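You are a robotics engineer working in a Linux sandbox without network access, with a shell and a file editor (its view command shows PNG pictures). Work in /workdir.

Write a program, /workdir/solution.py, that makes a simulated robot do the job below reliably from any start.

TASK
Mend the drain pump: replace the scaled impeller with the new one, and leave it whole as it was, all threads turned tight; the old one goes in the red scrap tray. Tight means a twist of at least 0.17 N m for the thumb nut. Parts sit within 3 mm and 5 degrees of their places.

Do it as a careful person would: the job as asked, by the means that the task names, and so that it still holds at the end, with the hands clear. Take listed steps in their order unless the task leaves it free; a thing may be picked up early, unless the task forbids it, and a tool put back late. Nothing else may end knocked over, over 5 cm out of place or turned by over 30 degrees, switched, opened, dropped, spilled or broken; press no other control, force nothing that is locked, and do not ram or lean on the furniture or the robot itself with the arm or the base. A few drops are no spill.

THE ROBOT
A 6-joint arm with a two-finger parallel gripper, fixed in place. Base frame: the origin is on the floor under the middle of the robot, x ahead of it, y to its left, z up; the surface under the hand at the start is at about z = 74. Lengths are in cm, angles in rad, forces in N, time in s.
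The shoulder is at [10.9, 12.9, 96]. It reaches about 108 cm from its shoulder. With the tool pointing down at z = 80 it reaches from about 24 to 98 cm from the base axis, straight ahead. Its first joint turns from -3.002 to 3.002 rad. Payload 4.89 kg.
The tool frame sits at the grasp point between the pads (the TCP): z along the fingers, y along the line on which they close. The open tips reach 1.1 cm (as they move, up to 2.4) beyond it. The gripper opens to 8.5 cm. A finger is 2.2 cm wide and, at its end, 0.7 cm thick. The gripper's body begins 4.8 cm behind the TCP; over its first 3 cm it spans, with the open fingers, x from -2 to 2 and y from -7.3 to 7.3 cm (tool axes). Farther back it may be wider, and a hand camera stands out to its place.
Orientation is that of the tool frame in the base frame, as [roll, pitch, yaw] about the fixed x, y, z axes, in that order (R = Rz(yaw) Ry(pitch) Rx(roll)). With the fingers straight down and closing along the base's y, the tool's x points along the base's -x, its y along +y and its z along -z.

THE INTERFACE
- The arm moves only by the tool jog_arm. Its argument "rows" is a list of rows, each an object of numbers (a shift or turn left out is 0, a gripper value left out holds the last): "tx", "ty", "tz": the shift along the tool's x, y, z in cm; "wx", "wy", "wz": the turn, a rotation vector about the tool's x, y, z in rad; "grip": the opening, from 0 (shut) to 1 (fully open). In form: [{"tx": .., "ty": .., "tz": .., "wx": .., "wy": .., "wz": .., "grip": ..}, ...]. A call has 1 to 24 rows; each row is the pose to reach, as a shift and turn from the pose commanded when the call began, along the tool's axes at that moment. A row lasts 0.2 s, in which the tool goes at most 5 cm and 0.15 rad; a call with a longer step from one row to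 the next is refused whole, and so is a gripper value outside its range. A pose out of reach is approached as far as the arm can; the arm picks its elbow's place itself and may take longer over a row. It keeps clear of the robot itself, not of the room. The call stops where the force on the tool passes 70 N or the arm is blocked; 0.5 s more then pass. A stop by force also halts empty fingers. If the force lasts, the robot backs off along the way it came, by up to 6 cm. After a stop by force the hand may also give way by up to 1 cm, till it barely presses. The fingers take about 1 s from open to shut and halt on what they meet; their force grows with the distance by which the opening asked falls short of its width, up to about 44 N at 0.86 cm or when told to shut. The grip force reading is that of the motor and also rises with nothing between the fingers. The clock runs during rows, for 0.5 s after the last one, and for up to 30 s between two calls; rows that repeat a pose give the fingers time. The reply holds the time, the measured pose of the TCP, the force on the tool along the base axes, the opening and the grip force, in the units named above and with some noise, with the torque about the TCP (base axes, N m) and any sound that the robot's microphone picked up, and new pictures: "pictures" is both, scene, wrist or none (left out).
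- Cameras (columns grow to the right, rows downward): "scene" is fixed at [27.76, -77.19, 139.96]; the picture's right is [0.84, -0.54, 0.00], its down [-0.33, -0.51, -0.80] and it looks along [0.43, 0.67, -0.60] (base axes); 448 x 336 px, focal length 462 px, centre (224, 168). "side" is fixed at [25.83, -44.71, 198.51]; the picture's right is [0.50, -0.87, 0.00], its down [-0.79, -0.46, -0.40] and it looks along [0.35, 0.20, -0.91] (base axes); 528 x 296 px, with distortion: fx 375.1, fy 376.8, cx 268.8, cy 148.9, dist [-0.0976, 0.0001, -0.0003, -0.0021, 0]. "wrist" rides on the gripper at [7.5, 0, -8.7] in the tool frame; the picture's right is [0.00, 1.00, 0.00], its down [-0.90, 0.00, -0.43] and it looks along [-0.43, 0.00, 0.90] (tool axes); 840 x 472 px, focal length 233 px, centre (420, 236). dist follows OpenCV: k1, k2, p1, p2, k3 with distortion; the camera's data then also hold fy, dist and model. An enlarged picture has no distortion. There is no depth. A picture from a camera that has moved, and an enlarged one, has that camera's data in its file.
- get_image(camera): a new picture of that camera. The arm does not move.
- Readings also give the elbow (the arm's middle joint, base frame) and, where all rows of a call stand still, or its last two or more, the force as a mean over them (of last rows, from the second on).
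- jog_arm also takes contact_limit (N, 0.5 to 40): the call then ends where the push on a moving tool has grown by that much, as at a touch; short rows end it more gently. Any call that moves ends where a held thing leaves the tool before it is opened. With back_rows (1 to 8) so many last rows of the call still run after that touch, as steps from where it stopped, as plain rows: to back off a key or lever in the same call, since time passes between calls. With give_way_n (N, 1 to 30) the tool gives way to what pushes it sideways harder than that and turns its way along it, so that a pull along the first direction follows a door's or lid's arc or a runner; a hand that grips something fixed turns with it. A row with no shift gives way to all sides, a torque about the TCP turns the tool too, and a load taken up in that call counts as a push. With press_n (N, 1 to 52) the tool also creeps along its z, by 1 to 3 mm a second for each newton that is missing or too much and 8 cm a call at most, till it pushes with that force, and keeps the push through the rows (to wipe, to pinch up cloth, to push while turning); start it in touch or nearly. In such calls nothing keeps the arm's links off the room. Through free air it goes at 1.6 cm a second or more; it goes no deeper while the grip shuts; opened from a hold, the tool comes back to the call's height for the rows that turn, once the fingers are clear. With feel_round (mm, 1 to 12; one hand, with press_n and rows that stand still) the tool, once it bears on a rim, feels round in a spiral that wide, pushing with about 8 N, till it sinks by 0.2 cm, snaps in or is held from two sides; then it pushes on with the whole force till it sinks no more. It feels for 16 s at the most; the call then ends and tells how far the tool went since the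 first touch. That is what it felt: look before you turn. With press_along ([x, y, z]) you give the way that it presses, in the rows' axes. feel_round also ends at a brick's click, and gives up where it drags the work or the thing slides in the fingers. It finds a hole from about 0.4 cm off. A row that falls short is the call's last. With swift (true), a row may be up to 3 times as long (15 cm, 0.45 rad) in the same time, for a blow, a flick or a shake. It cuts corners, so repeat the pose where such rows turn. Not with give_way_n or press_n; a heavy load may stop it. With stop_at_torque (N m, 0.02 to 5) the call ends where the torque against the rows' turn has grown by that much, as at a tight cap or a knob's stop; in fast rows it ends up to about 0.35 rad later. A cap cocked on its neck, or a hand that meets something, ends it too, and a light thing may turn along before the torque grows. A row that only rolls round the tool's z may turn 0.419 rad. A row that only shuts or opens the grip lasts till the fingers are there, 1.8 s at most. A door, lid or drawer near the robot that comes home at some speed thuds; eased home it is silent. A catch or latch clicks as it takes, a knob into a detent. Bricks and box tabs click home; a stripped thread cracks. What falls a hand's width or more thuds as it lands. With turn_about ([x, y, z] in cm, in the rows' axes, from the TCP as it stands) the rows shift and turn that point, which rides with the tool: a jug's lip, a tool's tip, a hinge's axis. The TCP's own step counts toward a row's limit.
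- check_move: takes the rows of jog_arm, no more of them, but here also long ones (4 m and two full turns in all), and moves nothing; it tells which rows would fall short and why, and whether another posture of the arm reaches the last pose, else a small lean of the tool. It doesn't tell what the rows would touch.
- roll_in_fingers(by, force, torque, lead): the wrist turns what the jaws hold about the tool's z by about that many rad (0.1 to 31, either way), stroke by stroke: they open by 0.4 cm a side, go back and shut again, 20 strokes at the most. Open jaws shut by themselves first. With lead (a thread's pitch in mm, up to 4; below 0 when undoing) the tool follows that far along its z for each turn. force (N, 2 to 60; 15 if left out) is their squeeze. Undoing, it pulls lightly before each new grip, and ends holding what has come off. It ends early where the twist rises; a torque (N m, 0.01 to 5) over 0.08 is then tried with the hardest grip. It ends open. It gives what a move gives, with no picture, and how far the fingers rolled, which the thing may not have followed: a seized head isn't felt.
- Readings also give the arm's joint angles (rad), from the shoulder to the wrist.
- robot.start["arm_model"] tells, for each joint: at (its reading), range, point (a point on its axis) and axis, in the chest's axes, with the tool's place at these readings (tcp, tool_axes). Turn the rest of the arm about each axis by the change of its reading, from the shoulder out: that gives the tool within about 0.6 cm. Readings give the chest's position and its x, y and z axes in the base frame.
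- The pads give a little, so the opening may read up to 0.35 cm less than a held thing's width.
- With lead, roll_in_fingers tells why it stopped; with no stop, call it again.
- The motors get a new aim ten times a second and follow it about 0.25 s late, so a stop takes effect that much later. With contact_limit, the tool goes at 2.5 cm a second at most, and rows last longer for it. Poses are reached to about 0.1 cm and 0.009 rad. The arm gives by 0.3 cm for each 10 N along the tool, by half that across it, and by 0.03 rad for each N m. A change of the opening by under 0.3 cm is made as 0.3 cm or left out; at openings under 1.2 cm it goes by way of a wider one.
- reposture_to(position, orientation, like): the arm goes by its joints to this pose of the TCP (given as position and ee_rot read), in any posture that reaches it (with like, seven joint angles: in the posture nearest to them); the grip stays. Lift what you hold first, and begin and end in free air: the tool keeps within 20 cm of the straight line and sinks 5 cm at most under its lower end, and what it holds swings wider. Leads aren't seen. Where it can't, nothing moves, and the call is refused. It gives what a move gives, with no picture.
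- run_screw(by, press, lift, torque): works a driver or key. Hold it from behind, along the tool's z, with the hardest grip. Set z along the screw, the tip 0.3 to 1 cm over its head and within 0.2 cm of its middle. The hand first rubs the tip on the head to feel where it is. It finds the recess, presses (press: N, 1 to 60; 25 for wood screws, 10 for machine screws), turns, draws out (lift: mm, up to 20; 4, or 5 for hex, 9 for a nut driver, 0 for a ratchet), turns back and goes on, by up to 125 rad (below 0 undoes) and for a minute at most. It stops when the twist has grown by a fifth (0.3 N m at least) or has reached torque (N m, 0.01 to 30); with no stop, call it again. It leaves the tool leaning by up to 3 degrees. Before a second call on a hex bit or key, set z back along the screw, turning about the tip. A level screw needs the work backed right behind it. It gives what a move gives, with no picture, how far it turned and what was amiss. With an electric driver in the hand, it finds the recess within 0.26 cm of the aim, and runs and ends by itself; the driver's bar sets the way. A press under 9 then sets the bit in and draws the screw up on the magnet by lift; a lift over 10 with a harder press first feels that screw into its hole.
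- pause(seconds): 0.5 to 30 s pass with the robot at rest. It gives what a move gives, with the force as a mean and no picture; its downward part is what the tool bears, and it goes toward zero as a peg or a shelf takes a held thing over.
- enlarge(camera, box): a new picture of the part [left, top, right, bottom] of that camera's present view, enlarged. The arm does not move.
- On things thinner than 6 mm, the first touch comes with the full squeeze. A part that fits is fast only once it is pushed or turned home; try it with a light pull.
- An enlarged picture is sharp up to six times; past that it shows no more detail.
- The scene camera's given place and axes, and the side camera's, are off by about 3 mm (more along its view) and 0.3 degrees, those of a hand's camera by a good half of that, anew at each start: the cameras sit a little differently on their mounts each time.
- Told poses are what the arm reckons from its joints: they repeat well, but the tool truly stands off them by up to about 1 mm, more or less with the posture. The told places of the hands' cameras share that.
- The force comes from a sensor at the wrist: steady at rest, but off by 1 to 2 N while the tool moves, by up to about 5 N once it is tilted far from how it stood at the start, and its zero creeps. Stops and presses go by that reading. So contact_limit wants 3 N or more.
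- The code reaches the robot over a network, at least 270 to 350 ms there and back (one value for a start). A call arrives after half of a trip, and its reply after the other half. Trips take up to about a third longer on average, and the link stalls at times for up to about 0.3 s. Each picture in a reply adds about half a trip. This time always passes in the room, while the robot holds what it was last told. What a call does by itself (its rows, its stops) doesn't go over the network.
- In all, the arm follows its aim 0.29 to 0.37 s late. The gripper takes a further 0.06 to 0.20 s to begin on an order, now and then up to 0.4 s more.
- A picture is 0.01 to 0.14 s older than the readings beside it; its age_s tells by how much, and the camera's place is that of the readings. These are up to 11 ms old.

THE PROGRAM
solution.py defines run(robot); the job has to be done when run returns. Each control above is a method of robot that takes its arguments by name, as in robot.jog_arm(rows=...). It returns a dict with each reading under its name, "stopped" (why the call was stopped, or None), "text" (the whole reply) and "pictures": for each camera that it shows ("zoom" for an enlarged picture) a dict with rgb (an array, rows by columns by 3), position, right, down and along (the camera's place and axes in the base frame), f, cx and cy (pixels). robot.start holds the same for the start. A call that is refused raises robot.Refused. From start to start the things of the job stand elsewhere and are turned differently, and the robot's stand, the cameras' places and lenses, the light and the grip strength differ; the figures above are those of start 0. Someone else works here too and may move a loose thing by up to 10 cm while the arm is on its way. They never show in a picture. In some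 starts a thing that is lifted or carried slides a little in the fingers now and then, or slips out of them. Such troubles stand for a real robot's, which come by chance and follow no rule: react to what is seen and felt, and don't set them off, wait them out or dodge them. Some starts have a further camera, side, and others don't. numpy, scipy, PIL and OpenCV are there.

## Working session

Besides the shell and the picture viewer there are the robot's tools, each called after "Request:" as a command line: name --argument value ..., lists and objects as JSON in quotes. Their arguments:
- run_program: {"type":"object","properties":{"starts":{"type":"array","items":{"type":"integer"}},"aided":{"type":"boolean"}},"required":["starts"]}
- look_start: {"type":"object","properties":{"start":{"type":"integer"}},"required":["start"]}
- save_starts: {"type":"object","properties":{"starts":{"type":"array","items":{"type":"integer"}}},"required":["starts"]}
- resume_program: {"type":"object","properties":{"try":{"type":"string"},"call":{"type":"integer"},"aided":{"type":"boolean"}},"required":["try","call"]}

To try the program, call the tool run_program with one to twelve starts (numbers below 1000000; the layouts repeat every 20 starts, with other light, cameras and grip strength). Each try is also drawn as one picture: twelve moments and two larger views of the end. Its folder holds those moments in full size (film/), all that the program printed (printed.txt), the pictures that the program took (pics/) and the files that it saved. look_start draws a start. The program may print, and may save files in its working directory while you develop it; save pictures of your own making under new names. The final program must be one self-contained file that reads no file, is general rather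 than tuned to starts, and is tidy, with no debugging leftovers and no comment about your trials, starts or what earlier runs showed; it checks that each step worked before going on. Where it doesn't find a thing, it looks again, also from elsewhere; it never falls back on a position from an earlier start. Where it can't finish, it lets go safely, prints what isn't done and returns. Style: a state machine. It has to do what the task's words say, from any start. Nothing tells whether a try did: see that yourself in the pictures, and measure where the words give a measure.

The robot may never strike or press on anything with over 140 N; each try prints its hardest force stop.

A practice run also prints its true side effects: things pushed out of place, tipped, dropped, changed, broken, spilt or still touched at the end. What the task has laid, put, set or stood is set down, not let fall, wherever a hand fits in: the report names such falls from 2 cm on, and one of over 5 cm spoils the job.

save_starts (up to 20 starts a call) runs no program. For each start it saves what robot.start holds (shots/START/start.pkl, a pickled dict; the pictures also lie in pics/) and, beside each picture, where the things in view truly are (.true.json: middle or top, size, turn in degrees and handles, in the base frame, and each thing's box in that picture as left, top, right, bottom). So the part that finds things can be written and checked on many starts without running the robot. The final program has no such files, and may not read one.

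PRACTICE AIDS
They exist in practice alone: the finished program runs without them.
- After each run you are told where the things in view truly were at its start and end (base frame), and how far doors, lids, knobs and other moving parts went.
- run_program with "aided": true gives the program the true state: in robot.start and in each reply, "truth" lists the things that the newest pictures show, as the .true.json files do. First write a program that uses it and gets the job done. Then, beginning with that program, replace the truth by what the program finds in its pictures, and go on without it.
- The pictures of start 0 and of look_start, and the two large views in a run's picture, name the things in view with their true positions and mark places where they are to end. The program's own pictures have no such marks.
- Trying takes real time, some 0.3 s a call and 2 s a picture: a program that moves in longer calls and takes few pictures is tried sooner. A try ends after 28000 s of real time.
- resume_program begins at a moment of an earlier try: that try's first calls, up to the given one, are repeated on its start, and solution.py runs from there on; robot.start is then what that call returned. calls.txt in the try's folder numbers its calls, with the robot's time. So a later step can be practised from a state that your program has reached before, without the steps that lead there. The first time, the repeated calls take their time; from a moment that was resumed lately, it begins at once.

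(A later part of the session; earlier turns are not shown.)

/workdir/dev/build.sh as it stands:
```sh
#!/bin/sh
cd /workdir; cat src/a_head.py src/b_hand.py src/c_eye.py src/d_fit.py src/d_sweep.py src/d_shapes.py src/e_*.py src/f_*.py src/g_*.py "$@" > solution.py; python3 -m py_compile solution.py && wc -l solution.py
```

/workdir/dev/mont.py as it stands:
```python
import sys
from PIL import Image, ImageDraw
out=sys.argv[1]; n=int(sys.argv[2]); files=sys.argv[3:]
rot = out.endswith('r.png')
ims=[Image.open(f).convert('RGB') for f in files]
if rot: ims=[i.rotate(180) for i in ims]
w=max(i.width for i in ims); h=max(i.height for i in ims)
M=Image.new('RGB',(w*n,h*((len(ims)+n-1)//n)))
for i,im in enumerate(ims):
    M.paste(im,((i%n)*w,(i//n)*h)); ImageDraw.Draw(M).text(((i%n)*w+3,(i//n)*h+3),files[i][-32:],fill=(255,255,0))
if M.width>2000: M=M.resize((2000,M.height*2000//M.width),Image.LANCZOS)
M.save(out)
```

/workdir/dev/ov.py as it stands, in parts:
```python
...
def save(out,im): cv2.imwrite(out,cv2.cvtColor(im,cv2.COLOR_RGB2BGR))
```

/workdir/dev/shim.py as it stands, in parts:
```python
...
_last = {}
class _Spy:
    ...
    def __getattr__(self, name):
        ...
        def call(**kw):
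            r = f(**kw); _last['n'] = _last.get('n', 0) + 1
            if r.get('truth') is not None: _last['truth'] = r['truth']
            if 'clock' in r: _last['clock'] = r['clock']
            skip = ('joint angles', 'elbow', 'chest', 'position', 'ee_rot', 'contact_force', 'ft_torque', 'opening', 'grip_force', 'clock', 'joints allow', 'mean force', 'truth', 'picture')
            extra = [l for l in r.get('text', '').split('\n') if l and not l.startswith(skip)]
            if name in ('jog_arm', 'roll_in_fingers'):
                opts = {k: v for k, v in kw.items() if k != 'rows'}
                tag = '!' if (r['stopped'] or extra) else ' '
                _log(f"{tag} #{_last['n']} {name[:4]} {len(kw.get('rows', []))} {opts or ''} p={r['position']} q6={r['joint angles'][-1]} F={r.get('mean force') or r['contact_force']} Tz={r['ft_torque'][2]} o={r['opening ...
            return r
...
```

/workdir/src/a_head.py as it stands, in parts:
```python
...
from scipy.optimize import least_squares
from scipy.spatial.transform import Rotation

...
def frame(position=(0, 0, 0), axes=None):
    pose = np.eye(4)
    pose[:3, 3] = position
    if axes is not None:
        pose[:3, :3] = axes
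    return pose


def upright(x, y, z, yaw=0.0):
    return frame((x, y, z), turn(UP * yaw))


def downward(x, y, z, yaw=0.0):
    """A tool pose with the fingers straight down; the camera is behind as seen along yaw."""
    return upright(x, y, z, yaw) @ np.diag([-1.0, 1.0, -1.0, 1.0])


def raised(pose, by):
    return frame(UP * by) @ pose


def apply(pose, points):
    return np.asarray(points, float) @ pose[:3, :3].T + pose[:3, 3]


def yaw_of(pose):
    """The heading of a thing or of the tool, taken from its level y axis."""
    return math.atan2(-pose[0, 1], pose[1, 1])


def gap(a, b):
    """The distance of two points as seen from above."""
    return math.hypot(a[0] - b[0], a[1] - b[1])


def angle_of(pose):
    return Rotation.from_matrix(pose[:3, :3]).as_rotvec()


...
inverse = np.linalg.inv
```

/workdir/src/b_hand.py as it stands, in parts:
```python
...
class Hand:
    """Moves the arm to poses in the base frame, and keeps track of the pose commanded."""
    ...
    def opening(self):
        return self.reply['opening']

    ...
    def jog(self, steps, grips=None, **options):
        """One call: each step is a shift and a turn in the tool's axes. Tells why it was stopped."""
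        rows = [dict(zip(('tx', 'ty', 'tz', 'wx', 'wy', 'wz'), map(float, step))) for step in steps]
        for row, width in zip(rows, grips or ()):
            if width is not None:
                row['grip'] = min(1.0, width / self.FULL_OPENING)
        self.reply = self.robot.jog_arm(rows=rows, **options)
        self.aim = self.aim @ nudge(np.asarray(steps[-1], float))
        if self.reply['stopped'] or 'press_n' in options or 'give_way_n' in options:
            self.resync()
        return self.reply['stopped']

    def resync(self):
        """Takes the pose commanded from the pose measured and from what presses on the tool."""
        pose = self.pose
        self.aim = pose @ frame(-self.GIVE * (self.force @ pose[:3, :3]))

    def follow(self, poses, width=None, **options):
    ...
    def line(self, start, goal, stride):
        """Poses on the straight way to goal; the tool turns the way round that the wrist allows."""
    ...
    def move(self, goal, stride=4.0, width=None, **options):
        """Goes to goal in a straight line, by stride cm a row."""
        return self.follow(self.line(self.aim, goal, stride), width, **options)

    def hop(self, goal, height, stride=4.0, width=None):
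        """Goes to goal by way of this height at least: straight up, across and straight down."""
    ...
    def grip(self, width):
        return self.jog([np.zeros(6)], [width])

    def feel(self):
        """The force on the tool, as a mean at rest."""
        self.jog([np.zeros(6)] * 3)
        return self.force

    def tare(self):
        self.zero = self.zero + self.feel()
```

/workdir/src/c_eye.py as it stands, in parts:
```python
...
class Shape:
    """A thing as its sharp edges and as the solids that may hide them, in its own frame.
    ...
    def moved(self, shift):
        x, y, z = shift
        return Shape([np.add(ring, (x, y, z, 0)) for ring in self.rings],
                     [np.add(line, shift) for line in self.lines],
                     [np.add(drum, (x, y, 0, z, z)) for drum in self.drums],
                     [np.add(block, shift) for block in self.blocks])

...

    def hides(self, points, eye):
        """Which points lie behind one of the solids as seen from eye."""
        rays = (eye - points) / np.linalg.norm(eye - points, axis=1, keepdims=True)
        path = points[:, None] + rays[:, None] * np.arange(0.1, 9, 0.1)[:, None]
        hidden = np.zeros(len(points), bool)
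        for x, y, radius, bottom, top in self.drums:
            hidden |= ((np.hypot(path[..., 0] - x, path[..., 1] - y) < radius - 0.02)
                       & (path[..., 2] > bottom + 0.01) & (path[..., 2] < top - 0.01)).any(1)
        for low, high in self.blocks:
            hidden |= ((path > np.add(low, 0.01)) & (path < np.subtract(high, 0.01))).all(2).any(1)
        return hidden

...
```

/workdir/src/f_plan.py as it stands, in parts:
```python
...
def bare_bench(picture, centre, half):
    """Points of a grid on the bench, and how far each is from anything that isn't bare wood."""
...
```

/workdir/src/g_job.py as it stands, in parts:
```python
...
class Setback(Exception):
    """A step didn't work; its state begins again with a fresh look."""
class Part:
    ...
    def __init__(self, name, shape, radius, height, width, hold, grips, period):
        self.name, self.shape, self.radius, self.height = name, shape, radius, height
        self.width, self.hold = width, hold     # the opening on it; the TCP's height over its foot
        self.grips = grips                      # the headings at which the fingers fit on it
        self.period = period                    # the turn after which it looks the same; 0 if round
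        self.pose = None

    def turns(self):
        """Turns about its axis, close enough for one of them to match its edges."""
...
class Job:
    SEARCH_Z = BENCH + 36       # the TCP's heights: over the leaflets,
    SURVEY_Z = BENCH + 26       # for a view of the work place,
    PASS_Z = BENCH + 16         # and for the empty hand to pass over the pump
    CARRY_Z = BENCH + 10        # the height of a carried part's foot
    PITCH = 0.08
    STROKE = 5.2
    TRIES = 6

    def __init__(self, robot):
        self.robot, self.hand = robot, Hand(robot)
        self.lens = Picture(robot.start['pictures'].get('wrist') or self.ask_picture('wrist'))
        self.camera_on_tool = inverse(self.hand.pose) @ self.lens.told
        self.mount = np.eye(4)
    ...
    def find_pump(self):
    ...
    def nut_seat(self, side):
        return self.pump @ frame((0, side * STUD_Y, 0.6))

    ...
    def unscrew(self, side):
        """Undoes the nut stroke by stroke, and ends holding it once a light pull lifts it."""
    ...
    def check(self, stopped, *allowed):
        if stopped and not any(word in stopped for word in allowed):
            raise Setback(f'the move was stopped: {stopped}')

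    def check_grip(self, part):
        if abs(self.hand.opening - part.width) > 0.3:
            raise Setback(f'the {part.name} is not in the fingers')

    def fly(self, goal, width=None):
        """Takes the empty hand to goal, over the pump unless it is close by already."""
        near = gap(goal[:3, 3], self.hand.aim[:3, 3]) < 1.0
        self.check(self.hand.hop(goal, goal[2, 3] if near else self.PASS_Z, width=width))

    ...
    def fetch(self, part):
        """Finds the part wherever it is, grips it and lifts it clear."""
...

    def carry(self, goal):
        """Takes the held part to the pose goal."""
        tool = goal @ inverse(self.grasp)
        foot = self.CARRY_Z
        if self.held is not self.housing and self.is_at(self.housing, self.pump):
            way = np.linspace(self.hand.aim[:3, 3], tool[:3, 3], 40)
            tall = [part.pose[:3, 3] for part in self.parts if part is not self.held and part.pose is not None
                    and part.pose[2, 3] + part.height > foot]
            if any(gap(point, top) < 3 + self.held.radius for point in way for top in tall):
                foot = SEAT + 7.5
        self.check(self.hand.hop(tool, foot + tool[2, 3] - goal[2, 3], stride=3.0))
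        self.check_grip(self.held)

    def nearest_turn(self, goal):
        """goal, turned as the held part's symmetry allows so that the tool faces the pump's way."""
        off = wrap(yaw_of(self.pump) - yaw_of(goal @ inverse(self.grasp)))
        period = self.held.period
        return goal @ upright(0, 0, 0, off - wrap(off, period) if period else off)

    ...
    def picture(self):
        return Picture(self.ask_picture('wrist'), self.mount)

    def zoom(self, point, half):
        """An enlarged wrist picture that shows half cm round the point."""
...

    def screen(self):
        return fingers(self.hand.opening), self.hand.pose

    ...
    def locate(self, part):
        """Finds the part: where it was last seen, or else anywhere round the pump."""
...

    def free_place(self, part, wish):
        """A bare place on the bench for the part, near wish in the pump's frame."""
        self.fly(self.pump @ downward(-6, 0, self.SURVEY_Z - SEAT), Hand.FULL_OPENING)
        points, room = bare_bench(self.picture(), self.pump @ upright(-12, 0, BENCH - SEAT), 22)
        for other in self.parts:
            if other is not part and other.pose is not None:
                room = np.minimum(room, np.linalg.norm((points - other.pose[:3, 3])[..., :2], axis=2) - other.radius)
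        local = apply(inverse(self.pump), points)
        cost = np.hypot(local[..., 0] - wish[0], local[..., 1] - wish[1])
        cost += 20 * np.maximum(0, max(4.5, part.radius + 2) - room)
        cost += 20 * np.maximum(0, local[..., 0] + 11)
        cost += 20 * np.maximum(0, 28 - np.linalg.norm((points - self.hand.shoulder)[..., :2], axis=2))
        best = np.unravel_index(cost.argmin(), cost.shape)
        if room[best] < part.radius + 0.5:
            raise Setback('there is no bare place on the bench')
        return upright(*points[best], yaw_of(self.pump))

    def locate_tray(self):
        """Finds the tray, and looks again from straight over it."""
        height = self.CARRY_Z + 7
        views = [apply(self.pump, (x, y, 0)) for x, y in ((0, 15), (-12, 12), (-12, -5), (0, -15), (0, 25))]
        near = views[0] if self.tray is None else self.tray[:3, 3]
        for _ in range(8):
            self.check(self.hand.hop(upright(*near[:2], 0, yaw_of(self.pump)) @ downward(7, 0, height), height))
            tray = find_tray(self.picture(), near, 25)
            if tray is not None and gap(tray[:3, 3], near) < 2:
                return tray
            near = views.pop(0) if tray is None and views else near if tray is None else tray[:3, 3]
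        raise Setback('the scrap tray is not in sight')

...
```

```bash
cd /workdir; cp -r src dev/src_v1; python3 - <<'E'
import re
def sub(path, old, new, count=1):
    s=open(path).read(); assert old in s, (path, old); open(path,'w').write(s.replace(old,new,count))

# hand
sub('src/b_hand.py', '''        if self.reply['stopped'] or 'press_n' in options or 'give_way_n' in options:
            self.resync()
        return self.reply['stopped']

    def resync(self):
        """Takes the pose commanded from the pose measured and from what presses on the tool."""
        pose = self.pose
        self.aim = pose @ frame(-self.GIVE * (self.force @ pose[:3, :3]))
''', '''        stopped = self.reply['stopped'] or ('out of reach' if 'out of reach' in self.reply['text'] else None)
        if stopped or 'press_n' in options or np.linalg.norm(self.aim[:3, 3] - self.position) > 1.0:
            self.resync()
        return stopped

    def resync(self):
        """Takes the pose commanded from the pose measured and from what presses on the tool."""
        self.aim = self.pose
        if 'is now the measured one' not in self.reply['text']:
            self.aim = self.aim @ frame(-self.GIVE * (self.force @ self.aim[:3, :3]))
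''')
sub('src/b_hand.py', '''

    def tare(self):
        self.zero = self.zero + self.feel()''', '')

sub('src/a_head.py', '''def gap(a, b):''', '''def tilt_of(pose):
    """How far the z axis is from straight up."""
    return math.acos(max(-1.0, min(1.0, pose[2, 2])))


def gap(a, b):''')

sub('src/c_eye.py', '''    def hides(self, points, eye):''', '''    def skin(self, spacing=0.35):
        """Points all over the solids' surfaces."""
        def box(low, high):
            ticks = [np.linspace(a, b, 2 + int((b - a) / spacing)) for a, b in zip(low, high)]
            grid = np.stack(np.meshgrid(*ticks), -1).reshape(-1, 3)
            return grid[((grid == low) | (grid == high)).any(1)]

        points = [box(low, high) for low, high in self.blocks]
        for x, y, radius, bottom, top in self.drums:
            grid = box((-radius, -radius, bottom), (radius, radius, top))
            grid[:, :2] *= radius / np.maximum(radius, np.hypot(grid[:, :1], grid[:, 1:2]))
            points.append(grid + (x, y, 0))
        return np.vstack(points)

    def hides(self, points, eye):''')
E
cat > src/d_shapes.py <<'E'


# ---------------------------------------------------------------------------- the things

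BENCH = 74.0
SEAT = BENCH + 6.0          # where the housing stands on the pump
STUD_Y = 5.2                # the studs are on the pump's y axis; its spout points along -x
SIDES = (-1, 1)


def centred(x, y, bottom, top):
    """A block of these half sizes round the z axis."""
    return (-x, -y, bottom), (x, y, top)


NUT = Shape(rings=[(0, 0, 4.4, 1.1), (0, 0, 0.05, 0.75), (0, 0, 1.1, 0.75)],
            drums=[(0, 0, 0.75, 0, 1.1), (0, 0, 0.55, 1.5, 3.1), (0, 0, 1.25, 3.15, 4.15), (0, 0, 1.1, 4.15, 4.4)])
HOUSING = Shape(rings=[(0, 0, 6.1, 1.14), (0, 0, 6.1, 1.44), (0, 0, 3.24, 3.3), (0, 0, 0.1, 3.5)]
                + [(0, s * STUD_Y, 0.58, r) for s in SIDES for r in (0.29, 0.89)],
                lines=[((-3.6, s * 0.98, 1.6), (-5.0, s * 0.98, 1.6)) for s in SIDES]
                + [((s * 0.76, t * 3.7, 0.56), (s * 0.76, t * 4.6, 0.56)) for s in SIDES for t in SIDES],
                drums=[(0, 0, 3.5, 0.1, 2.85), (0, 0, 3.3, 2.85, 3.24), (0, 0, 1.46, 3.3, 6.1)]
                + [(0, s * STUD_Y, 0.88, 0.1, 0.56) for s in SIDES],
                blocks=[((-5.9, -0.85, 0.8), (-3.4, 0.85, 2.4)), centred(0.74, 4.6, 0.1, 0.55)])
IMPELLER = Shape(rings=[(0, 0, 0.15, 2.22), (0, 0, 2.28, 0.71)],
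                 lines=[((0.9 * x + s * 0.1 * y, 0.9 * y + s * 0.1 * x, 1.28),
                         (2.15 * x + s * 0.1 * y, 2.15 * y + s * 0.1 * x, 1.28))
                        for x, y in ((1, 0), (0, 1), (-1, 0), (0, -1)) for s in SIDES],
                 drums=[(0, 0, 0.72, 0.2, 2.28), (0, 0, 2.2, 0, 0.15)],
                 blocks=[centred(2.2, 0.1, 0, 1.28), centred(0.1, 2.2, 0, 1.28)])
HOUSING_BODY = Shape(HOUSING.rings[:4], drums=HOUSING.drums[:3])
CLOSED_PUMP = HOUSING + NUT.moved((0, -STUD_Y, 0.6)) + NUT.moved((0, STUD_Y, 0.6))
PUMP_BODY = Shape(drums=[(0, 0, 3.4, -1.3, 0.3), (0, 0, 0.3, 0, 1.9)] + [(0, s * STUD_Y, 0.25, 0, 1.6) for s in SIDES],
                  blocks=[centred(6.3, 8, -6, -4.8), centred(2.8, 3.1, -4.8, -1.2), centred(1.7, 4.2, -4.8, -1.3),
                          ((2.6, -2.4, -4.8), (4.9, 2.4, -1.5)), centred(0.9, 6.1, -0.6, 0)])
TRAY = Shape(blocks=[centred(5, 4.25, -0.4, 0)]
             + [((s * 4.85 - 0.15, -4.25, 0), (s * 4.85 + 0.15, 4.25, 2.6)) for s in SIDES]
             + [((-5, s * 4.1 - 0.15, 0), (5, s * 4.1 + 0.15, 2.6)) for s in SIDES])
WRIST = Shape(drums=[(0, 0, 4.5, -20, -8)], blocks=[((5.5, -4.6, -12), (9.5, 4.6, -7.5))])


def fingertips(opening):
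    """How far the fingers reach beyond the TCP at this opening."""
    return 2.4 - 1.3 * (opening / 8.5) ** 3


def fingers(opening):
    """The two fingers with their links at this opening, in the tool's frame."""
    near, tip = opening / 2, fingertips(opening)
    steps = [(1.15, near - 0.05, near + 0.8, -5, tip), (1.15, near, near + 1.3, -5, tip - 1.2),
             (2, near + 0.3, near + 2.5, -8, tip - 3.5), (2, 0, 7.3, -8, -4.5)]
    return Shape(blocks=[((-x, min(s * inner, s * outer), top), (x, max(s * inner, s * outer), end))
                         for x, inner, outer, top, end in steps for s in SIDES])


class Relief:
    """The height of the things on the bench over each spot, each thing widened by a margin."""

    CELL, CELLS = 0.25, 480

    def __init__(self, points, middle, margin):
        self.corner = middle[:2] - self.CELL * self.CELLS / 2
        heights = np.full((self.CELLS, self.CELLS), BENCH, np.float32)
        np.maximum.at(heights, self.cells(points), points[:, 2])
        size = 2 * round(margin / self.CELL) + 1
        self.heights = cv2.dilate(cv2.morphologyEx(heights, cv2.MORPH_CLOSE, np.ones((3, 3))),
                                  cv2.getStructuringElement(cv2.MORPH_ELLIPSE, (size, size)))

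    def cells(self, points):
        index = np.clip(((points[..., :2] - self.corner) / self.CELL).astype(int), 0, self.CELLS - 1)
        return index[..., 0], index[..., 1]

    def clearance(self, points):
        """By how much these points could sink before one of them touches."""
        return (points[..., 2] - self.heights[self.cells(points)]).min(-1)
E
python3 dev/mont.py /tmp/m.png 2 runs/017_start17/pics/197_wrist.png runs/017_start17/pics/154_wrist.png; ls runs/00[2-9]*/pics runs/01[0-3]*/pics | grep zoom.png | wc -l; ls runs/017_start17/film
```

```text
65
00_0s.png
01_23s.png
02_63s.png
03_97s.png
04_144s.png
05_188s.png
06_264s.png
07_326s.png
08_451s.png
09_562s.png
10_735s.png
11_777s.png
```

```bash
cd /workdir; python3 - <<'E'
def sub(old, new, path='src/g_job.py'):
    s=open(path).read(); assert old in s, (path, old); open(path,'w').write(s.replace(old,new,1))
def between(a, b, new, path='src/g_job.py'):
    s=open(path).read(); i=s.index(a); j=s.index(b,i); open(path,'w').write(s[:i]+new+s[j:])
sub('''        self.pose = None

    def turns''', '''        self.skin, self.pose = shape.skin(), None

    def turns''')
sub('''    CARRY_Z = BENCH + 10        # the height of a carried part's foot
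''', '''    CARRY_Z = BENCH + 3         # the least height of a carried part
''')
between('    def carry(self, goal):', '    def nearest_turn', '''    def things(self, but=None):
        """Points all over the things that are known to be on the bench."""
        things = [(PUMP_BODY.skin(), self.pump), (TRAY.skin(), self.tray)]
        things += [(part.skin, part.pose) for part in self.parts if part is not but]
        return np.vstack([apply(pose, skin) for skin, pose in things if pose is not None])

    def carry(self, goal):
        """Takes the held part to the pose goal: slowly, and no higher over things than it has to."""
        hand, tool = self.hand, goal @ inverse(self.grasp)
        relief = Relief(self.things(but=self.held), self.pump[:3, 3], 1.0)
        load = np.vstack([apply(self.grasp, self.held.skin), (fingers(hand.opening) + WRIST).skin()])
        way = [hand.aim] + hand.line(hand.aim, tool, 1.0)
        loads = [apply(pose, load) for pose in way]
        needs = [pose[2, 3] + max(1.0 - relief.clearance(points), self.CARRY_Z - points[:, 2].min())
                 for pose, points in zip(way, loads)]
        needs[0], needs[-1] = max(needs[0], hand.aim[2, 3]), max(needs[-1], tool[2, 3])
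        apart = np.abs(np.subtract.outer(range(len(way)), range(len(way))))
        heights = (needs - 1.5 * np.maximum(apart - 1, 0)).max(1)
        way = [raised(pose, height - pose[2, 3]) for pose, height in zip(way, heights)]
        self.check(hand.move(way[0], 1.5))
        self.check(hand.follow(way[1:]))
        self.check(hand.move(tool, 1.5))
        self.check_grip(self.held)

''')
between('    def free_place', '    def locate_tray', '''    def free_place(self, part, wish):
        """A bare place on the bench in front of the pump, near wish in the pump's frame."""
        self.fly(self.pump @ downward(-12, 0, self.SURVEY_Z - SEAT), Hand.FULL_OPENING)
        points, bare = bare_bench(self.picture(), self.pump @ upright(-12, 0, BENCH - SEAT), 20)
        room = cKDTree(self.things(but=part)[:, :2]).query(points[..., :2])[0]
        local = apply(inverse(self.pump), points)
        cost = np.hypot(local[..., 0] - wish[0], local[..., 1] - wish[1])
        cost += 3 * np.maximum(0, part.radius + 1 - bare)
        cost[(room < max(4.5, part.radius + 1.5)) | (local[..., 0] > -10)] = np.inf
        if np.isinf(cost.min()):
            raise Setback('there is no bare place on the bench')
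        return upright(*points[np.unravel_index(cost.argmin(), cost.shape)], yaw_of(self.pump))

''')
sub('''    def screen(self):''', '''    def look_round(self, point, half, height):
        """Three enlarged pictures of the point: from the front and from both sides."""
        pictures = []
        for heading in (-1.5, 0, 1.5):
            place = upright(point[0], point[1], 0, yaw_of(self.pump) + heading)
            self.hand.hop(place @ downward(-4, 0, height), height, width=Hand.FULL_OPENING)
            pictures.append(self.zoom(point, half))
        return pictures

    def screen(self):''')
sub('from scipy.spatial.transform', 'from scipy.spatial import cKDTree\nfrom scipy.spatial.transform', 'src/a_head.py')
sub("skip = ('joint angles',", "skip = ('stops so far', 'joint angles',", 'dev/shim.py')
E
cat > dev/drop1.py <<'E'

import json as _json
def run(robot):
    job = Job(_Spy(robot)); hand = job.hand
    rng = np.random.default_rng(int(abs(robot.start['contact_force'][0] * 1000 + robot.start['position'][0] * 100 + robot.start['pictures']['wrist']['rgb'].mean() * 1000)))
    job.find_pump()
    np.save('mount.npy', job.mount); np.save('pump.npy', job.pump)
    job.tray = job.locate_tray(); np.save('tray.npy', job.tray)
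    job.locate(job.new)
    record = []
    def keep(pics):
        out = []
        for p in pics:
            name = f'v{len(record)}_{_last["k"]}.npz'; _last['k'] += 1
            np.savez_compressed(name, rgb=p.rgb.astype(np.uint8), told=p.told, f=p.focal, c=p.centre); out.append(name)
        return out
    def survey():
        return keep(job.look_round(apply(job.pump, (-3, 2, -4)), 15, BENCH + 24))
    def drop(part, goal, back=False):
        follow, jog = hand.follow, hand.jog
        def dropping(poses, *a, **k):
            if len(poses) < 6 or gap(poses[0][:3, 3], poses[-1][:3, 3]) < 3: return follow(poses, *a, **k)
            near = [i for i, p in enumerate(poses) if (1.5 < gap(p[:3, 3], job.pump[:3, 3]) < 10)]
            i = int(rng.choice(near or [1]))
            if i > 4: follow(poses[:i - 4])
            rest = poses[max(0, i - 4) if i > 4 else 0:i + 3]; i = min(i, 4)
            steps = [inverse(hand.aim) @ p for p in rest]
            jog([np.r_[s[:3, 3], angle_of(s)] for s in steps], [None] * max(0, i - 1) + [part.width + 0.5] * 9)
            return 'dropped'
        hand.follow = dropping
        try: job.carry(job.nearest_turn(goal))
        except Setback: pass
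        hand.follow = follow
        job.held = None; at = hand.position; part.pose = None
        hand.grip(8.5); hand.move(raised(hand.aim, 8))
        after = survey()
        name = {'housing': 'pump housing'}.get(part.name, part.name)
        T = [t for t in _last['truth'] if t['name'] == name]
        if part.shape is NUT and len(T) == 2:
            T = [t for t in T if all(gap(t['centre'], c) > 0.3 for c in _last['other'])] or T
        t = min(T, key=lambda t: gap(t['centre'], at)) if T else None
        centre = np.array(t['centre']) if t else at
        close = keep(job.look_round(centre + np.r_[rng.uniform(-1, 1, 2), 0], part.radius + 4, BENCH + 15 + 4 * (part is job.housing)))
        _last['other'] = _last['other'] + [centre]
        print(part.name, 'hand', np.round(apply(inverse(job.pump), at), 1), 'rest', np.round(apply(inverse(job.pump), centre), 1), t and t['tilt'])
        return dict(part=part.name, hand=at.tolist(), truth=t, after=after, close=close, all=_last['truth'])
    _last['k'] = 0
    before = survey()
    _last['other'] = [apply(job.nut_seat(1), (0, 0, 2.2))]
    try:
        for what in (-1, 1, 'housing', 'old', 'new'):
            if what in (-1, 1):
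                part = job.nuts[what]; job.unscrew(what); goal = job.pump @ upright(-12, 9 * what, -4.4)
            else:
                part = getattr(job, what); job.fetch(part)
                goal = {'housing': job.pump @ upright(-14, 0, -4.4), 'old': raised(job.tray, 1.6), 'new': raised(job.pump, 3.4)}[what]
            r = drop(part, goal); r['before'] = before; before = r['after']; record.append(r)
            _json.dump(record, open('record.json', 'w'))
    except Setback as e:
        print('ended', e)
E
dev/build.sh dev/shim.py dev/drop1.py
```

```text
1200 solution.py
```

Request:
run_program --starts '[0,3,5,7,9,12,14,16]' --aided true

```text
start 0: the program ran to its end; ended at 481 s after 224 calls; force stops 0; side effects: none; picture: runs/018_start0/film.png
truly, at the start (base frame, cm): new impeller middle [74.8, -41.8, 75.2], turned 56.0 degrees; pump housing middle [66.1, -29.0, 83.0], turned -90.0 degrees; thumb nut middle [67.3, -23.8, 82.8], turned -90.0 degrees; thumb nut middle [67.3, -34.2, 82.8], turned -90.0 degrees; scrap tray top [68.3, -12.0, 74.4], turned -90.0 degrees; red scrap tray middle [68.3, -12.0, 75.5], turned -90.0 degrees; drain pump leaflet middle [93.9, -22.0, 87.3], turned -96.0 degrees
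truly, at the end (base frame, cm): new impeller middle [79.4, -42.3, 75.2], turned 41.0 degrees; pump housing middle [54.6, -30.9, 76.4], turned -44.0 degrees; thumb nut middle [64.1, -18.5, 75.1], turned -82.0 degrees; thumb nut middle [54.3, -25.3, 75.1], turned -62.0 degrees; scaled impeller middle [80.7, -15.5, 75.3], turned 95.0 degrees; scrap tray top [68.3, -11.9, 74.4], turned -90.0 degrees; brass hose union middle [81.0, -59.2, 77.2], turned 90.0 degrees; flow limiter middle [75.8, -59.2, 75.6], turned 90.0 degrees; rubber diaphragm middle [70.5, -59.2, 75.1], turned 90.0 degrees; grey seal tray middle [70.8, -62.2, 74.7], turned -90.0 degrees; rubber diaphragm middle [65.9, -59.2, 75.1], turned 90.0 degrees; mesh strainer middle [80.3, -65.8, 75.4], turned 90.0 degrees; rubber diaphragm middle [61.3, -59.2, 75.1], turned 90.0 degrees; drain pump leaflet middle [93.9, -22.0, 87.3], turned -96.0 degrees; red scrap tray middle [68.3, -11.9, 75.5], turned -90.0 degrees; clamp bar middle [82.1, -85.0, 75.6], turned -90.0 degrees
thumb nut hand [-0.  -5.2  9.7] rest [-0.  -5.1  3.3] 0
thumb nut hand [-7.2  7.5  2.6] rest [-3.2 10.6 -4.9] 81
housing hand [-9.6 -0.   5.8] rest [-12.7  -1.8  -3.6] 124
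scaled impeller hand [0.5 7.1 6.5] rest [13.4 13.5 -4.7] 133
new impeller hand [ 0.  -0.   7.4] rest [ 12.1 -13.3  -4.8] 0

start 3: the program ran to its end; ended at 465 s after 220 calls; force stops 0; side effects: none; picture: runs/018_start3/film.png
truly, at the start (base frame, cm): new impeller middle [53.5, -48.4, 75.2], turned 169.0 degrees; pump housing middle [56.1, -29.0, 83.0], turned -90.0 degrees; thumb nut middle [57.3, -23.8, 82.8], turned -90.0 degrees; thumb nut middle [57.3, -34.2, 82.8], turned -90.0 degrees; scaled impeller middle [57.3, -29.0, 81.5], turned -90.0 degrees; scrap tray top [55.9, -14.3, 74.4], turned 112.0 degrees; red scrap tray middle [55.9, -14.3, 75.5], turned 112.0 degrees; drain pump leaflet middle [78.0, -17.3, 87.3], turned -93.0 degrees
truly, at the end (base frame, cm): new impeller middle [54.8, -38.5, 75.3], turned 177.0 degrees; pump housing middle [43.2, -26.0, 76.4], turned 2.0 degrees; thumb nut middle [53.3, -22.6, 77.4], turned 109.0 degrees; thumb nut middle [34.1, -37.0, 75.1], turned -102.0 degrees; scaled impeller middle [65.1, -25.1, 75.9], turned -88.0 degrees; scrap tray top [55.9, -14.3, 74.4], turned 112.0 degrees; rubber diaphragm middle [51.3, -59.2, 75.1], turned 90.0 degrees; rubber diaphragm middle [55.9, -59.2, 75.1], turned 90.0 degrees; rubber diaphragm middle [60.5, -59.2, 75.1], turned 90.0 degrees; flow limiter middle [65.8, -59.2, 75.6], turned 90.0 degrees; grey seal tray middle [60.8, -62.2, 74.7], turned -90.0 degrees; steel plunger middle [53.3, -65.8, 76.1], turned 90.0 degrees; brass hose union middle [71.0, -59.2, 77.2], turned 90.0 degrees; steel plunger middle [58.3, -65.8, 76.1], turned 90.0 degrees; steel plunger middle [63.3, -65.8, 76.1], turned 90.0 degrees; red scrap tray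 middle [55.9, -14.3, 75.5], turned 112.0 degrees
thumb nut hand [-6.5 -7.1  2.4] rest [-23.1  -8.   -4.9] 81
thumb nut hand [-7.2  7.5  2.7] rest [-4.   6.4 -2.6] 0
housing hand [-5.2  0.   9.5] rest [-14.1   3.   -3.6] 124
scaled impeller hand [-0.9  9.5  6.5] rest [ 7.8  4.  -4.1] 22
new impeller hand [-1.2 -6.5  6.6] rest [-2.4 -9.5 -4.7] 133

start 5: the program ran to its end; ended at 441 s after 200 calls; force stops 0; side effects: none; picture: runs/018_start5/film.png
truly, at the start (base frame, cm): new impeller middle [57.9, -49.0, 75.2], turned -163.0 degrees; pump housing middle [66.1, -39.0, 83.0], turned -90.0 degrees; thumb nut middle [67.3, -33.8, 82.8], turned -90.0 degrees; thumb nut middle [67.3, -44.2, 82.8], turned -90.0 degrees; scrap tray top [62.6, -25.2, 74.4], turned 177.0 degrees; red scrap tray middle [62.6, -25.2, 75.5], turned 177.0 degrees
truly, at the end (base frame, cm): new impeller middle [59.2, -49.9, 75.2], turned -169.0 degrees; pump housing middle [54.5, -44.7, 76.4], turned -159.0 degrees; thumb nut middle [64.1, -29.6, 75.1], turned 69.0 degrees; thumb nut middle [62.1, -53.1, 75.1], turned 45.0 degrees; scaled impeller middle [67.1, -38.9, 82.8], turned -91.0 degrees; scrap tray top [62.6, -23.9, 74.4], turned -175.0 degrees; rubber diaphragm middle [61.3, -69.2, 75.1], turned 90.0 degrees; rubber diaphragm middle [65.9, -69.2, 75.1], turned 90.0 degrees; rubber diaphragm middle [70.5, -69.2, 75.1], turned 90.0 degrees; grey seal tray middle [70.8, -72.2, 74.7], turned -90.0 degrees; flow limiter middle [75.8, -69.2, 75.6], turned 90.0 degrees; red scrap tray middle [62.6, -23.9, 75.5], turned -175.0 degrees; brass hose union middle [81.0, -69.2, 77.2], turned 90.0 degrees; steel plunger middle [73.3, -75.8, 76.1],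 turned 90.0 degrees; mesh strainer middle [80.3, -75.8, 75.4], turned 90.0 degrees; drain pump leaflet middle [90.9, -30.5, 87.3], turned -76.0 degrees
thumb nut hand [-8.1 -7.7  2.7] rest [ -5.2 -13.9  -4.9] 81
thumb nut hand [-7.2  7.5  3.4] rest [-3.2  9.5 -4.9] 80
housing hand [-6.2 -0.1  8.5] rest [-11.7  -6.6  -3.5] 124
scaled impeller hand [-1.2  3.4  6.8] rest [-0.2  0.2  2.8] 9
ended the move was stopped: stopped in row 6: the force on the tool changed by as much as was asked; the commanded pose now lies on the row's line, as far along as the tool got

start 7: the program crashed; ended at 5 s after 2 calls; force stops 0; side effects: none; picture: runs/018_start7/film.png
truly, at the start (base frame, cm): new impeller middle [53.3, -40.7, 75.2], turned -148.0 degrees; pump housing middle [46.0, -61.1, 83.0], turned -180.0 degrees; thumb nut middle [51.2, -62.3, 82.8], turned -180.0 degrees; thumb nut middle [40.8, -62.3, 82.8], turned -180.0 degrees; scrap tray top [63.0, -63.3, 74.4], turned 180.0 degrees; steel plunger middle [9.2, -58.3, 76.1], turned 0.0 degrees; steel plunger middle [9.2, -63.3, 76.1], turned 0.0 degrees; steel plunger middle [9.2, -68.3, 76.1], turned 0.0 degrees; clamp bar middle [-10.0, -77.1, 75.6], turned 180.0 degrees; bar rest middle [-10.0, -77.1, 74.7], turned 180.0 degrees; grey seal tray middle [12.8, -65.8, 74.7], turned 180.0 degrees; rubber diaphragm middle [15.8, -56.3, 75.1], turned 0.0 degrees; rubber diaphragm middle [15.8, -60.9, 75.1], turned 0.0 degrees; mesh strainer middle [9.2, -75.3, 75.4], turned 0.0 degrees; rubber diaphragm middle [15.8, -65.5, 75.1], turned 0.0 degrees; flow limiter middle [15.8, -70.8, 75.6], turned 0.0 degrees
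truly, at the end (base frame, cm): new impeller middle [53.3, -40.7, 75.2], turned -148.0 degrees; pump housing middle [46.0, -61.1, 83.0], turned -180.0 degrees; thumb nut middle [51.2, -62.3, 82.8], turned -180.0 degrees; thumb nut middle [40.8, -62.3, 82.8], turned -180.0 degrees; scaled impeller middle [46.0, -62.3, 81.5], turned -180.0 degrees; scrap tray top [63.0, -63.3, 74.4], turned 180.0 degrees; drain pump leaflet middle [55.1, -81.1, 87.3], turned 177.0 degrees; red scrap tray middle [63.0, -63.3, 75.5], turned 180.0 degrees
Traceback (most recent call last):
  File "solution.py", line 1146, in run
    job.find_pump()
    ~~~~~~~~~~~~~^^
  File "solution.py", line 1124, in g
    try: r = f(self, *a, **k)
             ~^^^^^^^^^^^^^^^
  File "solution.py", line 645, in find_pump
    self.check(self.hand.hop(place @ downward(x, y, self.SEARCH_Z), self.SEARCH_Z))
    ~~~~~~~~~~^^^^^^^^^^^^^^^^^^^^^^^^^^^^^^^^^^^^^^^^^^^^^^^^^^^^^^^^^^^^^^^^^^^^^
  File "solution.py", line 809, in check
    raise Setback(f'the move was stopped: {stopped}')
<run_path>.Setback: the move was stopped: out of reach

start 9: the program ran to its end; ended at 454 s after 214 calls; force stops 0; side effects: none; picture: runs/018_start9/film.png
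truly, at the start (base frame, cm): new impeller middle [56.0, 26.8, 75.2], turned -157.0 degrees; pump housing middle [56.1, 41.0, 83.0], turned -90.0 degrees; thumb nut middle [57.3, 46.2, 82.8], turned -90.0 degrees; thumb nut middle [57.3, 35.8, 82.8], turned -90.0 degrees; scaled impeller middle [57.3, 41.0, 81.5], turned -90.0 degrees; scrap tray top [54.9, 55.6, 74.4], turned -127.0 degrees
truly, at the end (base frame, cm): new impeller middle [58.0, 38.3, 81.6], turned 159.0 degrees; pump housing middle [38.9, 37.2, 78.5], turned -37.0 degrees; thumb nut middle [38.3, 40.5, 75.1], turned -144.0 degrees; thumb nut middle [54.3, 34.7, 77.4], turned 91.0 degrees; scaled impeller middle [68.7, 47.8, 75.3], turned -62.0 degrees; scrap tray top [54.9, 55.6, 74.4], turned -127.0 degrees; red scrap tray middle [54.9, 55.6, 75.5], turned -127.0 degrees; rubber diaphragm middle [60.5, 10.8, 75.1], turned 90.0 degrees; rubber diaphragm middle [55.9, 10.8, 75.1], turned 90.0 degrees; drain pump leaflet middle [84.1, 46.6, 87.3], turned -96.0 degrees; flow limiter middle [65.8, 10.8, 75.6], turned 90.0 degrees; rubber diaphragm middle [51.3, 10.8, 75.1], turned 90.0 degrees; brass hose union middle [71.0, 10.8, 77.2], turned 90.0 degrees; grey seal tray middle [60.8, 7.8, 74.7], turned -90.0 degrees; steel plunger middle [58.3, 4.2, 76.1], turned 90.0 degrees; steel plunger middle [63.3, 4.2, 76.1], turned 90.0 degrees
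thumb nut hand [-4.9 -6.7  3.1] rest [-3.  -6.2 -2.6] 0
thumb nut hand [-3.6  6.4  5. ] rest [-10.9   0.3  -4.9] 80
housing hand [-4.4  0.   9.5] rest [-18.4  -3.7  -1.5] 91
scaled impeller hand [-1.2  6.8  6.5] rest [11.4  6.8 -4.7] 133
new impeller hand [-0.  -0.9  7.3] rest [ 0.7 -2.6  1.6] 0

start 12: the program ran to its end; ended at 398 s after 177 calls; force stops 0; side effects: none; picture: runs/018_start12/film.png
truly, at the start (base frame, cm): new impeller middle [52.5, -50.8, 75.2], turned -110.0 degrees; pump housing middle [66.1, -34.0, 83.0], turned -90.0 degrees; thumb nut middle [67.3, -28.8, 82.8], turned -90.0 degrees; thumb nut middle [67.3, -39.2, 82.8], turned -90.0 degrees; scrap tray top [68.3, -17.0, 74.4], turned -90.0 degrees; red scrap tray middle [68.3, -17.0, 75.5], turned -90.0 degrees; drain pump leaflet middle [87.0, -29.8, 87.3], turned -97.0 degrees
truly, at the end (base frame, cm): new impeller middle [52.5, -50.8, 75.2], turned -110.0 degrees; pump housing middle [66.1, -34.0, 83.0], turned -90.0 degrees; thumb nut middle [69.6, -23.7, 75.1], turned 41.0 degrees; thumb nut middle [62.2, -40.8, 77.4], turned 80.0 degrees; scaled impeller middle [67.3, -34.0, 81.5], turned -90.0 degrees; scrap tray top [68.3, -16.8, 74.4], turned -90.0 degrees; drain pump leaflet middle [87.0, -29.8, 87.3], turned -97.0 degrees; red scrap tray middle [68.3, -16.8, 75.5], turned -90.0 degrees
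thumb nut hand [-8.1 -7.7  2.4] rest [-5.1 -6.9 -2.6] 0
thumb nut hand [-4.   6.5  5.5] rest [ 2.3 10.2 -4.9] 80
housing hand [-10.5  -0.    4.3] rest [-1.2 -0.1  3. ] 0
ended the scaled impeller is not in sight

start 14: the program ran to its end; ended at 474 s after 226 calls; force stops 0; side effects: none; picture: runs/018_start14/film.png
truly, at the start (base frame, cm): new impeller middle [58.1, 27.5, 75.2], turned -169.0 degrees; pump housing middle [56.1, 41.0, 83.0], turned -90.0 degrees; thumb nut middle [57.3, 46.2, 82.8], turned -90.0 degrees; thumb nut middle [57.3, 35.8, 82.8], turned -90.0 degrees; scrap tray top [56.0, 54.7, 74.4], turned -170.0 degrees; steel plunger middle [53.3, 4.2, 76.1], turned 90.0 degrees; steel plunger middle [58.3, 4.2, 76.1], turned 90.0 degrees; rubber diaphragm middle [51.3, 10.8, 75.1], turned 90.0 degrees; rubber diaphragm middle [55.9, 10.8, 75.1], turned 90.0 degrees; steel plunger middle [63.3, 4.2, 76.1], turned 90.0 degrees; rubber diaphragm middle [60.5, 10.8, 75.1], turned 90.0 degrees; grey seal tray middle [60.8, 7.8, 74.7], turned -90.0 degrees; flow limiter middle [65.8, 10.8, 75.6], turned 90.0 degrees; brass hose union middle [71.0, 10.8, 77.2], turned 90.0 degrees; mesh strainer middle [70.3, 4.2, 75.4], turned 90.0 degrees; clamp bar middle [72.1, -15.0, 75.6], turned -90.0 degrees
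truly, at the end (base frame, cm): new impeller middle [58.4, 28.5, 75.3], turned 144.0 degrees; pump housing middle [46.5, 44.8, 76.4], turned -26.0 degrees; thumb nut middle [51.9, 47.8, 77.4], turned 56.0 degrees; thumb nut middle [50.6, 36.5, 75.7], turned 53.0 degrees; scaled impeller middle [53.3, 46.1, 77.5], turned -92.0 degrees; scrap tray top [56.0, 54.7, 74.4], turned -170.0 degrees; rubber diaphragm middle [55.9, 10.8, 75.1], turned 90.0 degrees; rubber diaphragm middle [60.5, 10.8, 75.1], turned 90.0 degrees; rubber diaphragm middle [51.3, 10.8, 75.1], turned 90.0 degrees; flow limiter middle [65.8, 10.8, 75.6], turned 90.0 degrees; grey seal tray middle [60.8, 7.8, 74.7], turned -90.0 degrees; brass hose union middle [71.0, 10.8, 77.2], turned 90.0 degrees; steel plunger middle [58.3, 4.2, 76.1], turned 90.0 degrees; steel plunger middle [53.3, 4.2, 76.1], turned 90.0 degrees; mesh strainer middle [70.3, 4.2, 75.4], turned 90.0 degrees; red scrap tray middle [56.0, 54.7, 75.5], turned -170.0 degrees
thumb nut hand [-5.5 -6.9  2.7] rest [-6.7 -4.5 -4.3] 103
thumb nut hand [-7.3  7.5  3.4] rest [-5.4  6.8 -2.6] 0
housing hand [-5.2 -0.   9.5] rest [-10.8   3.8  -3.6] 124
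scaled impeller hand [-0.8  7.6  6.5] rest [-4.   5.1 -2.5] 41
new impeller hand [ 0.4 -5.9  6.5] rest [  1.1 -12.5  -4.7] 133

start 16: the program ran to its end; ended at 458 s after 222 calls; force stops 0; side effects: pump impeller old was dropped, not set down; picture: runs/018_start16/film.png
truly, at the start (base frame, cm): new impeller middle [54.9, -37.3, 75.2], turned -132.0 degrees; pump housing middle [66.1, -34.0, 83.0], turned -90.0 degrees; thumb nut middle [67.3, -28.8, 82.8], turned -90.0 degrees; thumb nut middle [67.3, -39.2, 82.8], turned -90.0 degrees; scaled impeller middle [67.3, -34.0, 81.5], turned -90.0 degrees; scrap tray top [68.3, -17.0, 74.4], turned -90.0 degrees; red scrap tray middle [68.3, -17.0, 75.5], turned -90.0 degrees
truly, at the end (base frame, cm): new impeller middle [56.8, -36.0, 75.2], turned -125.0 degrees; pump housing middle [51.3, -42.2, 76.4], turned -173.0 degrees; thumb nut middle [42.2, -18.0, 75.1], turned -145.0 degrees; thumb nut middle [60.7, -39.8, 75.7], turned 79.0 degrees; scaled impeller middle [76.4, -21.0, 75.3], turned 94.0 degrees; scrap tray top [68.3, -16.9, 74.4], turned -90.0 degrees; rubber diaphragm middle [61.3, -64.2, 75.1], turned 90.0 degrees; rubber diaphragm middle [65.9, -64.2, 75.1], turned 90.0 degrees; red scrap tray middle [68.3, -16.9, 75.5], turned -90.0 degrees; rubber diaphragm middle [70.5, -64.2, 75.1], turned 90.0 degrees; steel plunger middle [63.3, -70.8, 76.1], turned 90.0 degrees; flow limiter middle [75.8, -64.2, 75.6], turned 90.0 degrees; grey seal tray middle [70.8, -67.2, 74.7], turned -90.0 degrees; steel plunger middle [68.3, -70.8, 76.1], turned 90.0 degrees; drain pump leaflet middle [88.1, -25.8, 87.3], turned -102.0 degrees; brass hose union middle [81.0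, -64.2, 77.2], turned 90.0 degrees
thumb nut hand [-3.2 -6.3  7. ] rest [-6.7 -5.9 -4.3] 104
thumb nut hand [-4.8  6.7  4. ] rest [-25.2  15.9  -4.9] 80
housing hand [-6.1 -0.   8.5] rest [-16.   -8.2  -3.6] 124
scaled impeller hand [0.5 8.9 6.5] rest [ 9.  12.9 -4.7] 133
new impeller hand [-7.4 -1.9  3.8] rest [-10.6  -2.1  -4.8] 0
```

```bash
cd /workdir; grep -H 'left the tool\|thud' runs/018_*/log.txt | cut -c1-220; echo; sed -n '/> fetch \[.housing/,+22p' runs/018_start12/log.txt | cut -c1-200; echo;  sed -n '/> fetch \[.new/,+22p' runs/018_start0/log.txt | cut -c1-200
```

```text
runs/018_start0/log.txt: 145.7 ! #62 jog_ 2  p=[67.3, -34.29, 89.7] q6=-2.601 F=[0.1, 0.0, -0.2] Tz=0.0 o=0.0 stopped in row 2: the held thing left the tool; the commanded pose is now the measured one
runs/018_start12/log.txt: 326.2 ! #145 jog_ 5  p=[67.02, -33.92, 89.52] q6=-0.965 F=[0.6, -0.6, -0.9] Tz=-0.01 o=0.0 stopped in row 1: the held thing left the tool; the commanded pose is now the measured one

 302.5 > fetch ['housing']
 304.2   #130 jog_ 1  p=[68.51, -27.09, 90.54] q6=-2.101 F=[0.1, 0.2, -0.4] Tz=-0.02 o=8.52 
 307.0   #131 jog_ 9  p=[67.3, -33.88, 90.55] q6=-0.96 F=[-0.4, 0.6, -0.1] Tz=-0.02 o=5.52 
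 307.0 = recognise #132 housing True q=0.75 s=[0.68, 0.63, 0.53] at=[ 67.3 -33.9  80. ] err=[0.04 0.09 0.03] dyaw=-0.1 tilt=0.0/0
 310.2   #133 jog_ 1  p=[67.33, -33.86, 88.54] q6=-0.953 F=[-0.4, 0.3, -0.2] Tz=0.0 o=4.32 
 311.3   #134 jog_ 1  p=[67.33, -33.86, 88.54] q6=-0.953 F=[-0.3, 0.6, -0.1] Tz=0.0 o=4.32 
 312.4   #135 jog_ 1  p=[67.3, -33.97, 88.52] q6=-0.96 F=[0.1, 0.1, -0.8] Tz=0.0 o=4.32 
 313.5   #136 jog_ 1  p=[67.39, -33.91, 88.53] q6=-0.958 F=[-0.2, 0.1, -0.9] Tz=0.01 o=4.32 
 315.6   #137 jog_ 6 {'contact_limit': 8} p=[67.34, -33.94, 85.94] q6=-0.963 F=[-0.4, -0.1, 0.3] Tz=0.0 o=4.32 
 316.8   #138 jog_ 1  p=[67.34, -33.94, 85.95] q6=-0.963 F=[-0.37, -0.07, 0.46] Tz=0.0 o=4.32 
 318.0   #139 jog_ 1  p=[67.34, -33.94, 85.94] q6=-0.955 F=[-0.3, -0.3, 0.4] Tz=-0.01 o=4.32 
 319.2   #140 jog_ 1  p=[67.29, -33.85, 86.05] q6=-0.951 F=[-0.1, 0.3, -0.2] Tz=-0.01 o=4.32 
 320.4   #141 jog_ 1  p=[67.33, -33.93, 85.94] q6=-0.96 F=[-0.3, -0.5, 0.1] Tz=-0.01 o=4.32 
 322.1   #142 jog_ 1  p=[67.34, -33.95, 85.96] q6=-0.962 F=[-0.18, -0.27, 0.37] Tz=0.0 o=3.0 
 324.1   #143 jog_ 5  p=[67.31, -33.92, 88.47] q6=-0.962 F=[-0.2, -0.2, -1.2] Tz=-0.02 o=3.0 
 325.2   #144 jog_ 1  p=[67.3, -33.92, 89.48] q6=-0.962 F=[0.0, -0.4, -1.0] Tz=-0.02 o=3.0 
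 326.2 ! #145 jog_ 5  p=[67.02, -33.92, 89.52] q6=-0.965 F=[0.6, -0.6, -0.9] Tz=-0.01 o=0.0 stopped in row 1: the held thing left the tool; the commanded pose is now the measured one
 328.6   #146 jog_ 7  p=[56.8, -33.9, 84.27] q6=-1.073 F=[0.2, 0.0, -0.2] Tz=-0.01 o=3.48 
 330.6   #147 jog_ 1  p=[56.81, -33.88, 84.25] q6=-1.073 F=[0.21, 0.05, -0.17] Tz=0.0 o=8.52 
 332.0   #148 jog_ 2  p=[56.87, -33.9, 92.26] q6=-1.073 F=[-0.4, 0.1, -1.1] Tz=-0.02 o=8.52 
 333.3   #149 jog_ 2  p=[56.84, -33.88, 98.01] q6=-1.073 F=[-0.4, 0.2, -0.8] Tz=-0.02 o=8.52 
 336.9   #150 jog_ 13  p=[64.04, -27.92, 98.04] q6=0.841 F=[-0.4, -0.2, -0.5] Tz=-0.01 o=8.52 
 340.6   #152 jog_ 11  p=[60.35, -31.83, 98.01] q6=-0.75 F=[-0.3, 0.4, -0.1] Tz=0.0 o=8.52 

 420.5 > fetch ['new impeller']
 422.4   #192 jog_ 1  p=[79.76, -19.65, 89.99] q6=-1.932 F=[0.4, 0.0, 0.2] Tz=0.01 o=8.53 
 427.1   #193 jog_ 19  p=[74.83, -41.84, 84.45] q6=-0.119 F=[0.0, -0.4, 0.9] Tz=0.01 o=3.91 
 427.1 = recognise #194 new impeller True q=0.79 s=[0.78, 0.7, 0.6] at=[ 74.8 -41.8  74. ] err=[ 0.02 -0.05  0.  ] dyaw=-0.2 tilt=0.0/0
 429.3   #195 jog_ 2  p=[74.86, -41.86, 80.41] q6=-0.119 F=[0.3, 0.2, 0.6] Tz=0.01 o=2.72 
 430.5   #196 jog_ 1  p=[74.86, -41.86, 80.42] q6=-0.119 F=[0.3, -0.1, 0.7] Tz=0.01 o=2.72 
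 431.7   #197 jog_ 1  p=[74.86, -41.86, 80.42] q6=-0.119 F=[0.1, -0.2, 1.0] Tz=0.01 o=2.72 
 432.9   #198 jog_ 1  p=[74.78, -41.81, 80.38] q6=-0.11 F=[-0.4, 0.7, 0.7] Tz=0.01 o=2.72 
 434.9   #199 jog_ 5 {'contact_limit': 8} p=[74.77, -41.82, 77.88] q6=-0.11 F=[0.3, 0.0, 1.2] Tz=0.0 o=2.72 
 436.2   #200 jog_ 1  p=[74.77, -41.82, 77.87] q6=-0.11 F=[0.07, -0.01, 1.15] Tz=0.0 o=2.72 
 437.4   #201 jog_ 1  p=[74.84, -41.9, 77.9] q6=-0.119 F=[-0.6, -0.1, 0.9] Tz=0.01 o=2.72 
 438.7   #202 jog_ 1  p=[74.78, -41.84, 77.9] q6=-0.119 F=[0.0, -0.2, 0.9] Tz=0.0 o=2.72 
 439.9   #203 jog_ 1  p=[74.78, -41.84, 77.9] q6=-0.115 F=[-0.2, 0.2, 0.7] Tz=-0.01 o=2.72 
 441.7   #204 jog_ 1  p=[74.79, -41.84, 77.9] q6=-0.115 F=[-0.14, 0.35, 0.76] Tz=0.0 o=1.39 
 443.7   #205 jog_ 5  p=[74.83, -41.86, 80.44] q6=-0.115 F=[0.4, 0.1, 0.6] Tz=-0.01 o=1.39 
 444.9   #206 jog_ 1  p=[74.83, -41.83, 80.91] q6=-0.115 F=[-0.3, 0.5, 0.4] Tz=-0.01 o=1.39 
 447.9   #207 jog_ 10  p=[70.39, -34.33, 86.51] q6=-0.428 F=[-0.5, -0.5, 0.8] Tz=-0.01 o=1.39 
 450.4   #208 jog_ 7  p=[67.32, -29.1, 87.37] q6=-0.646 F=[-0.1, -0.7, 0.5] Tz=0.0 o=1.87 
 452.6   #209 jog_ 1  p=[67.31, -29.09, 87.37] q6=-0.646 F=[-0.13, -0.66, 0.56] Tz=-0.01 o=8.53 
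 454.1   #210 jog_ 2  p=[67.31, -29.11, 95.38] q6=-0.646 F=[-0.4, 0.6, -0.3] Tz=0.0 o=8.53 
 455.2   #211 jog_ 1  p=[67.32, -29.11, 98.03] q6=-0.646 F=[0.2, 0.0, 0.3] Tz=-0.01 o=8.53 
 458.4   #212 jog_ 11  p=[64.05, -23.08, 98.1] q6=0.906 F=[0.5, -0.1, 0.7] Tz=-0.01 o=8.53 
 462.2   #214 jog_ 11  p=[60.37, -27.15, 98.07] q6=-0.686 F=[0.1, 0.4, 0.9] Tz=0.0 o=8.53 
```

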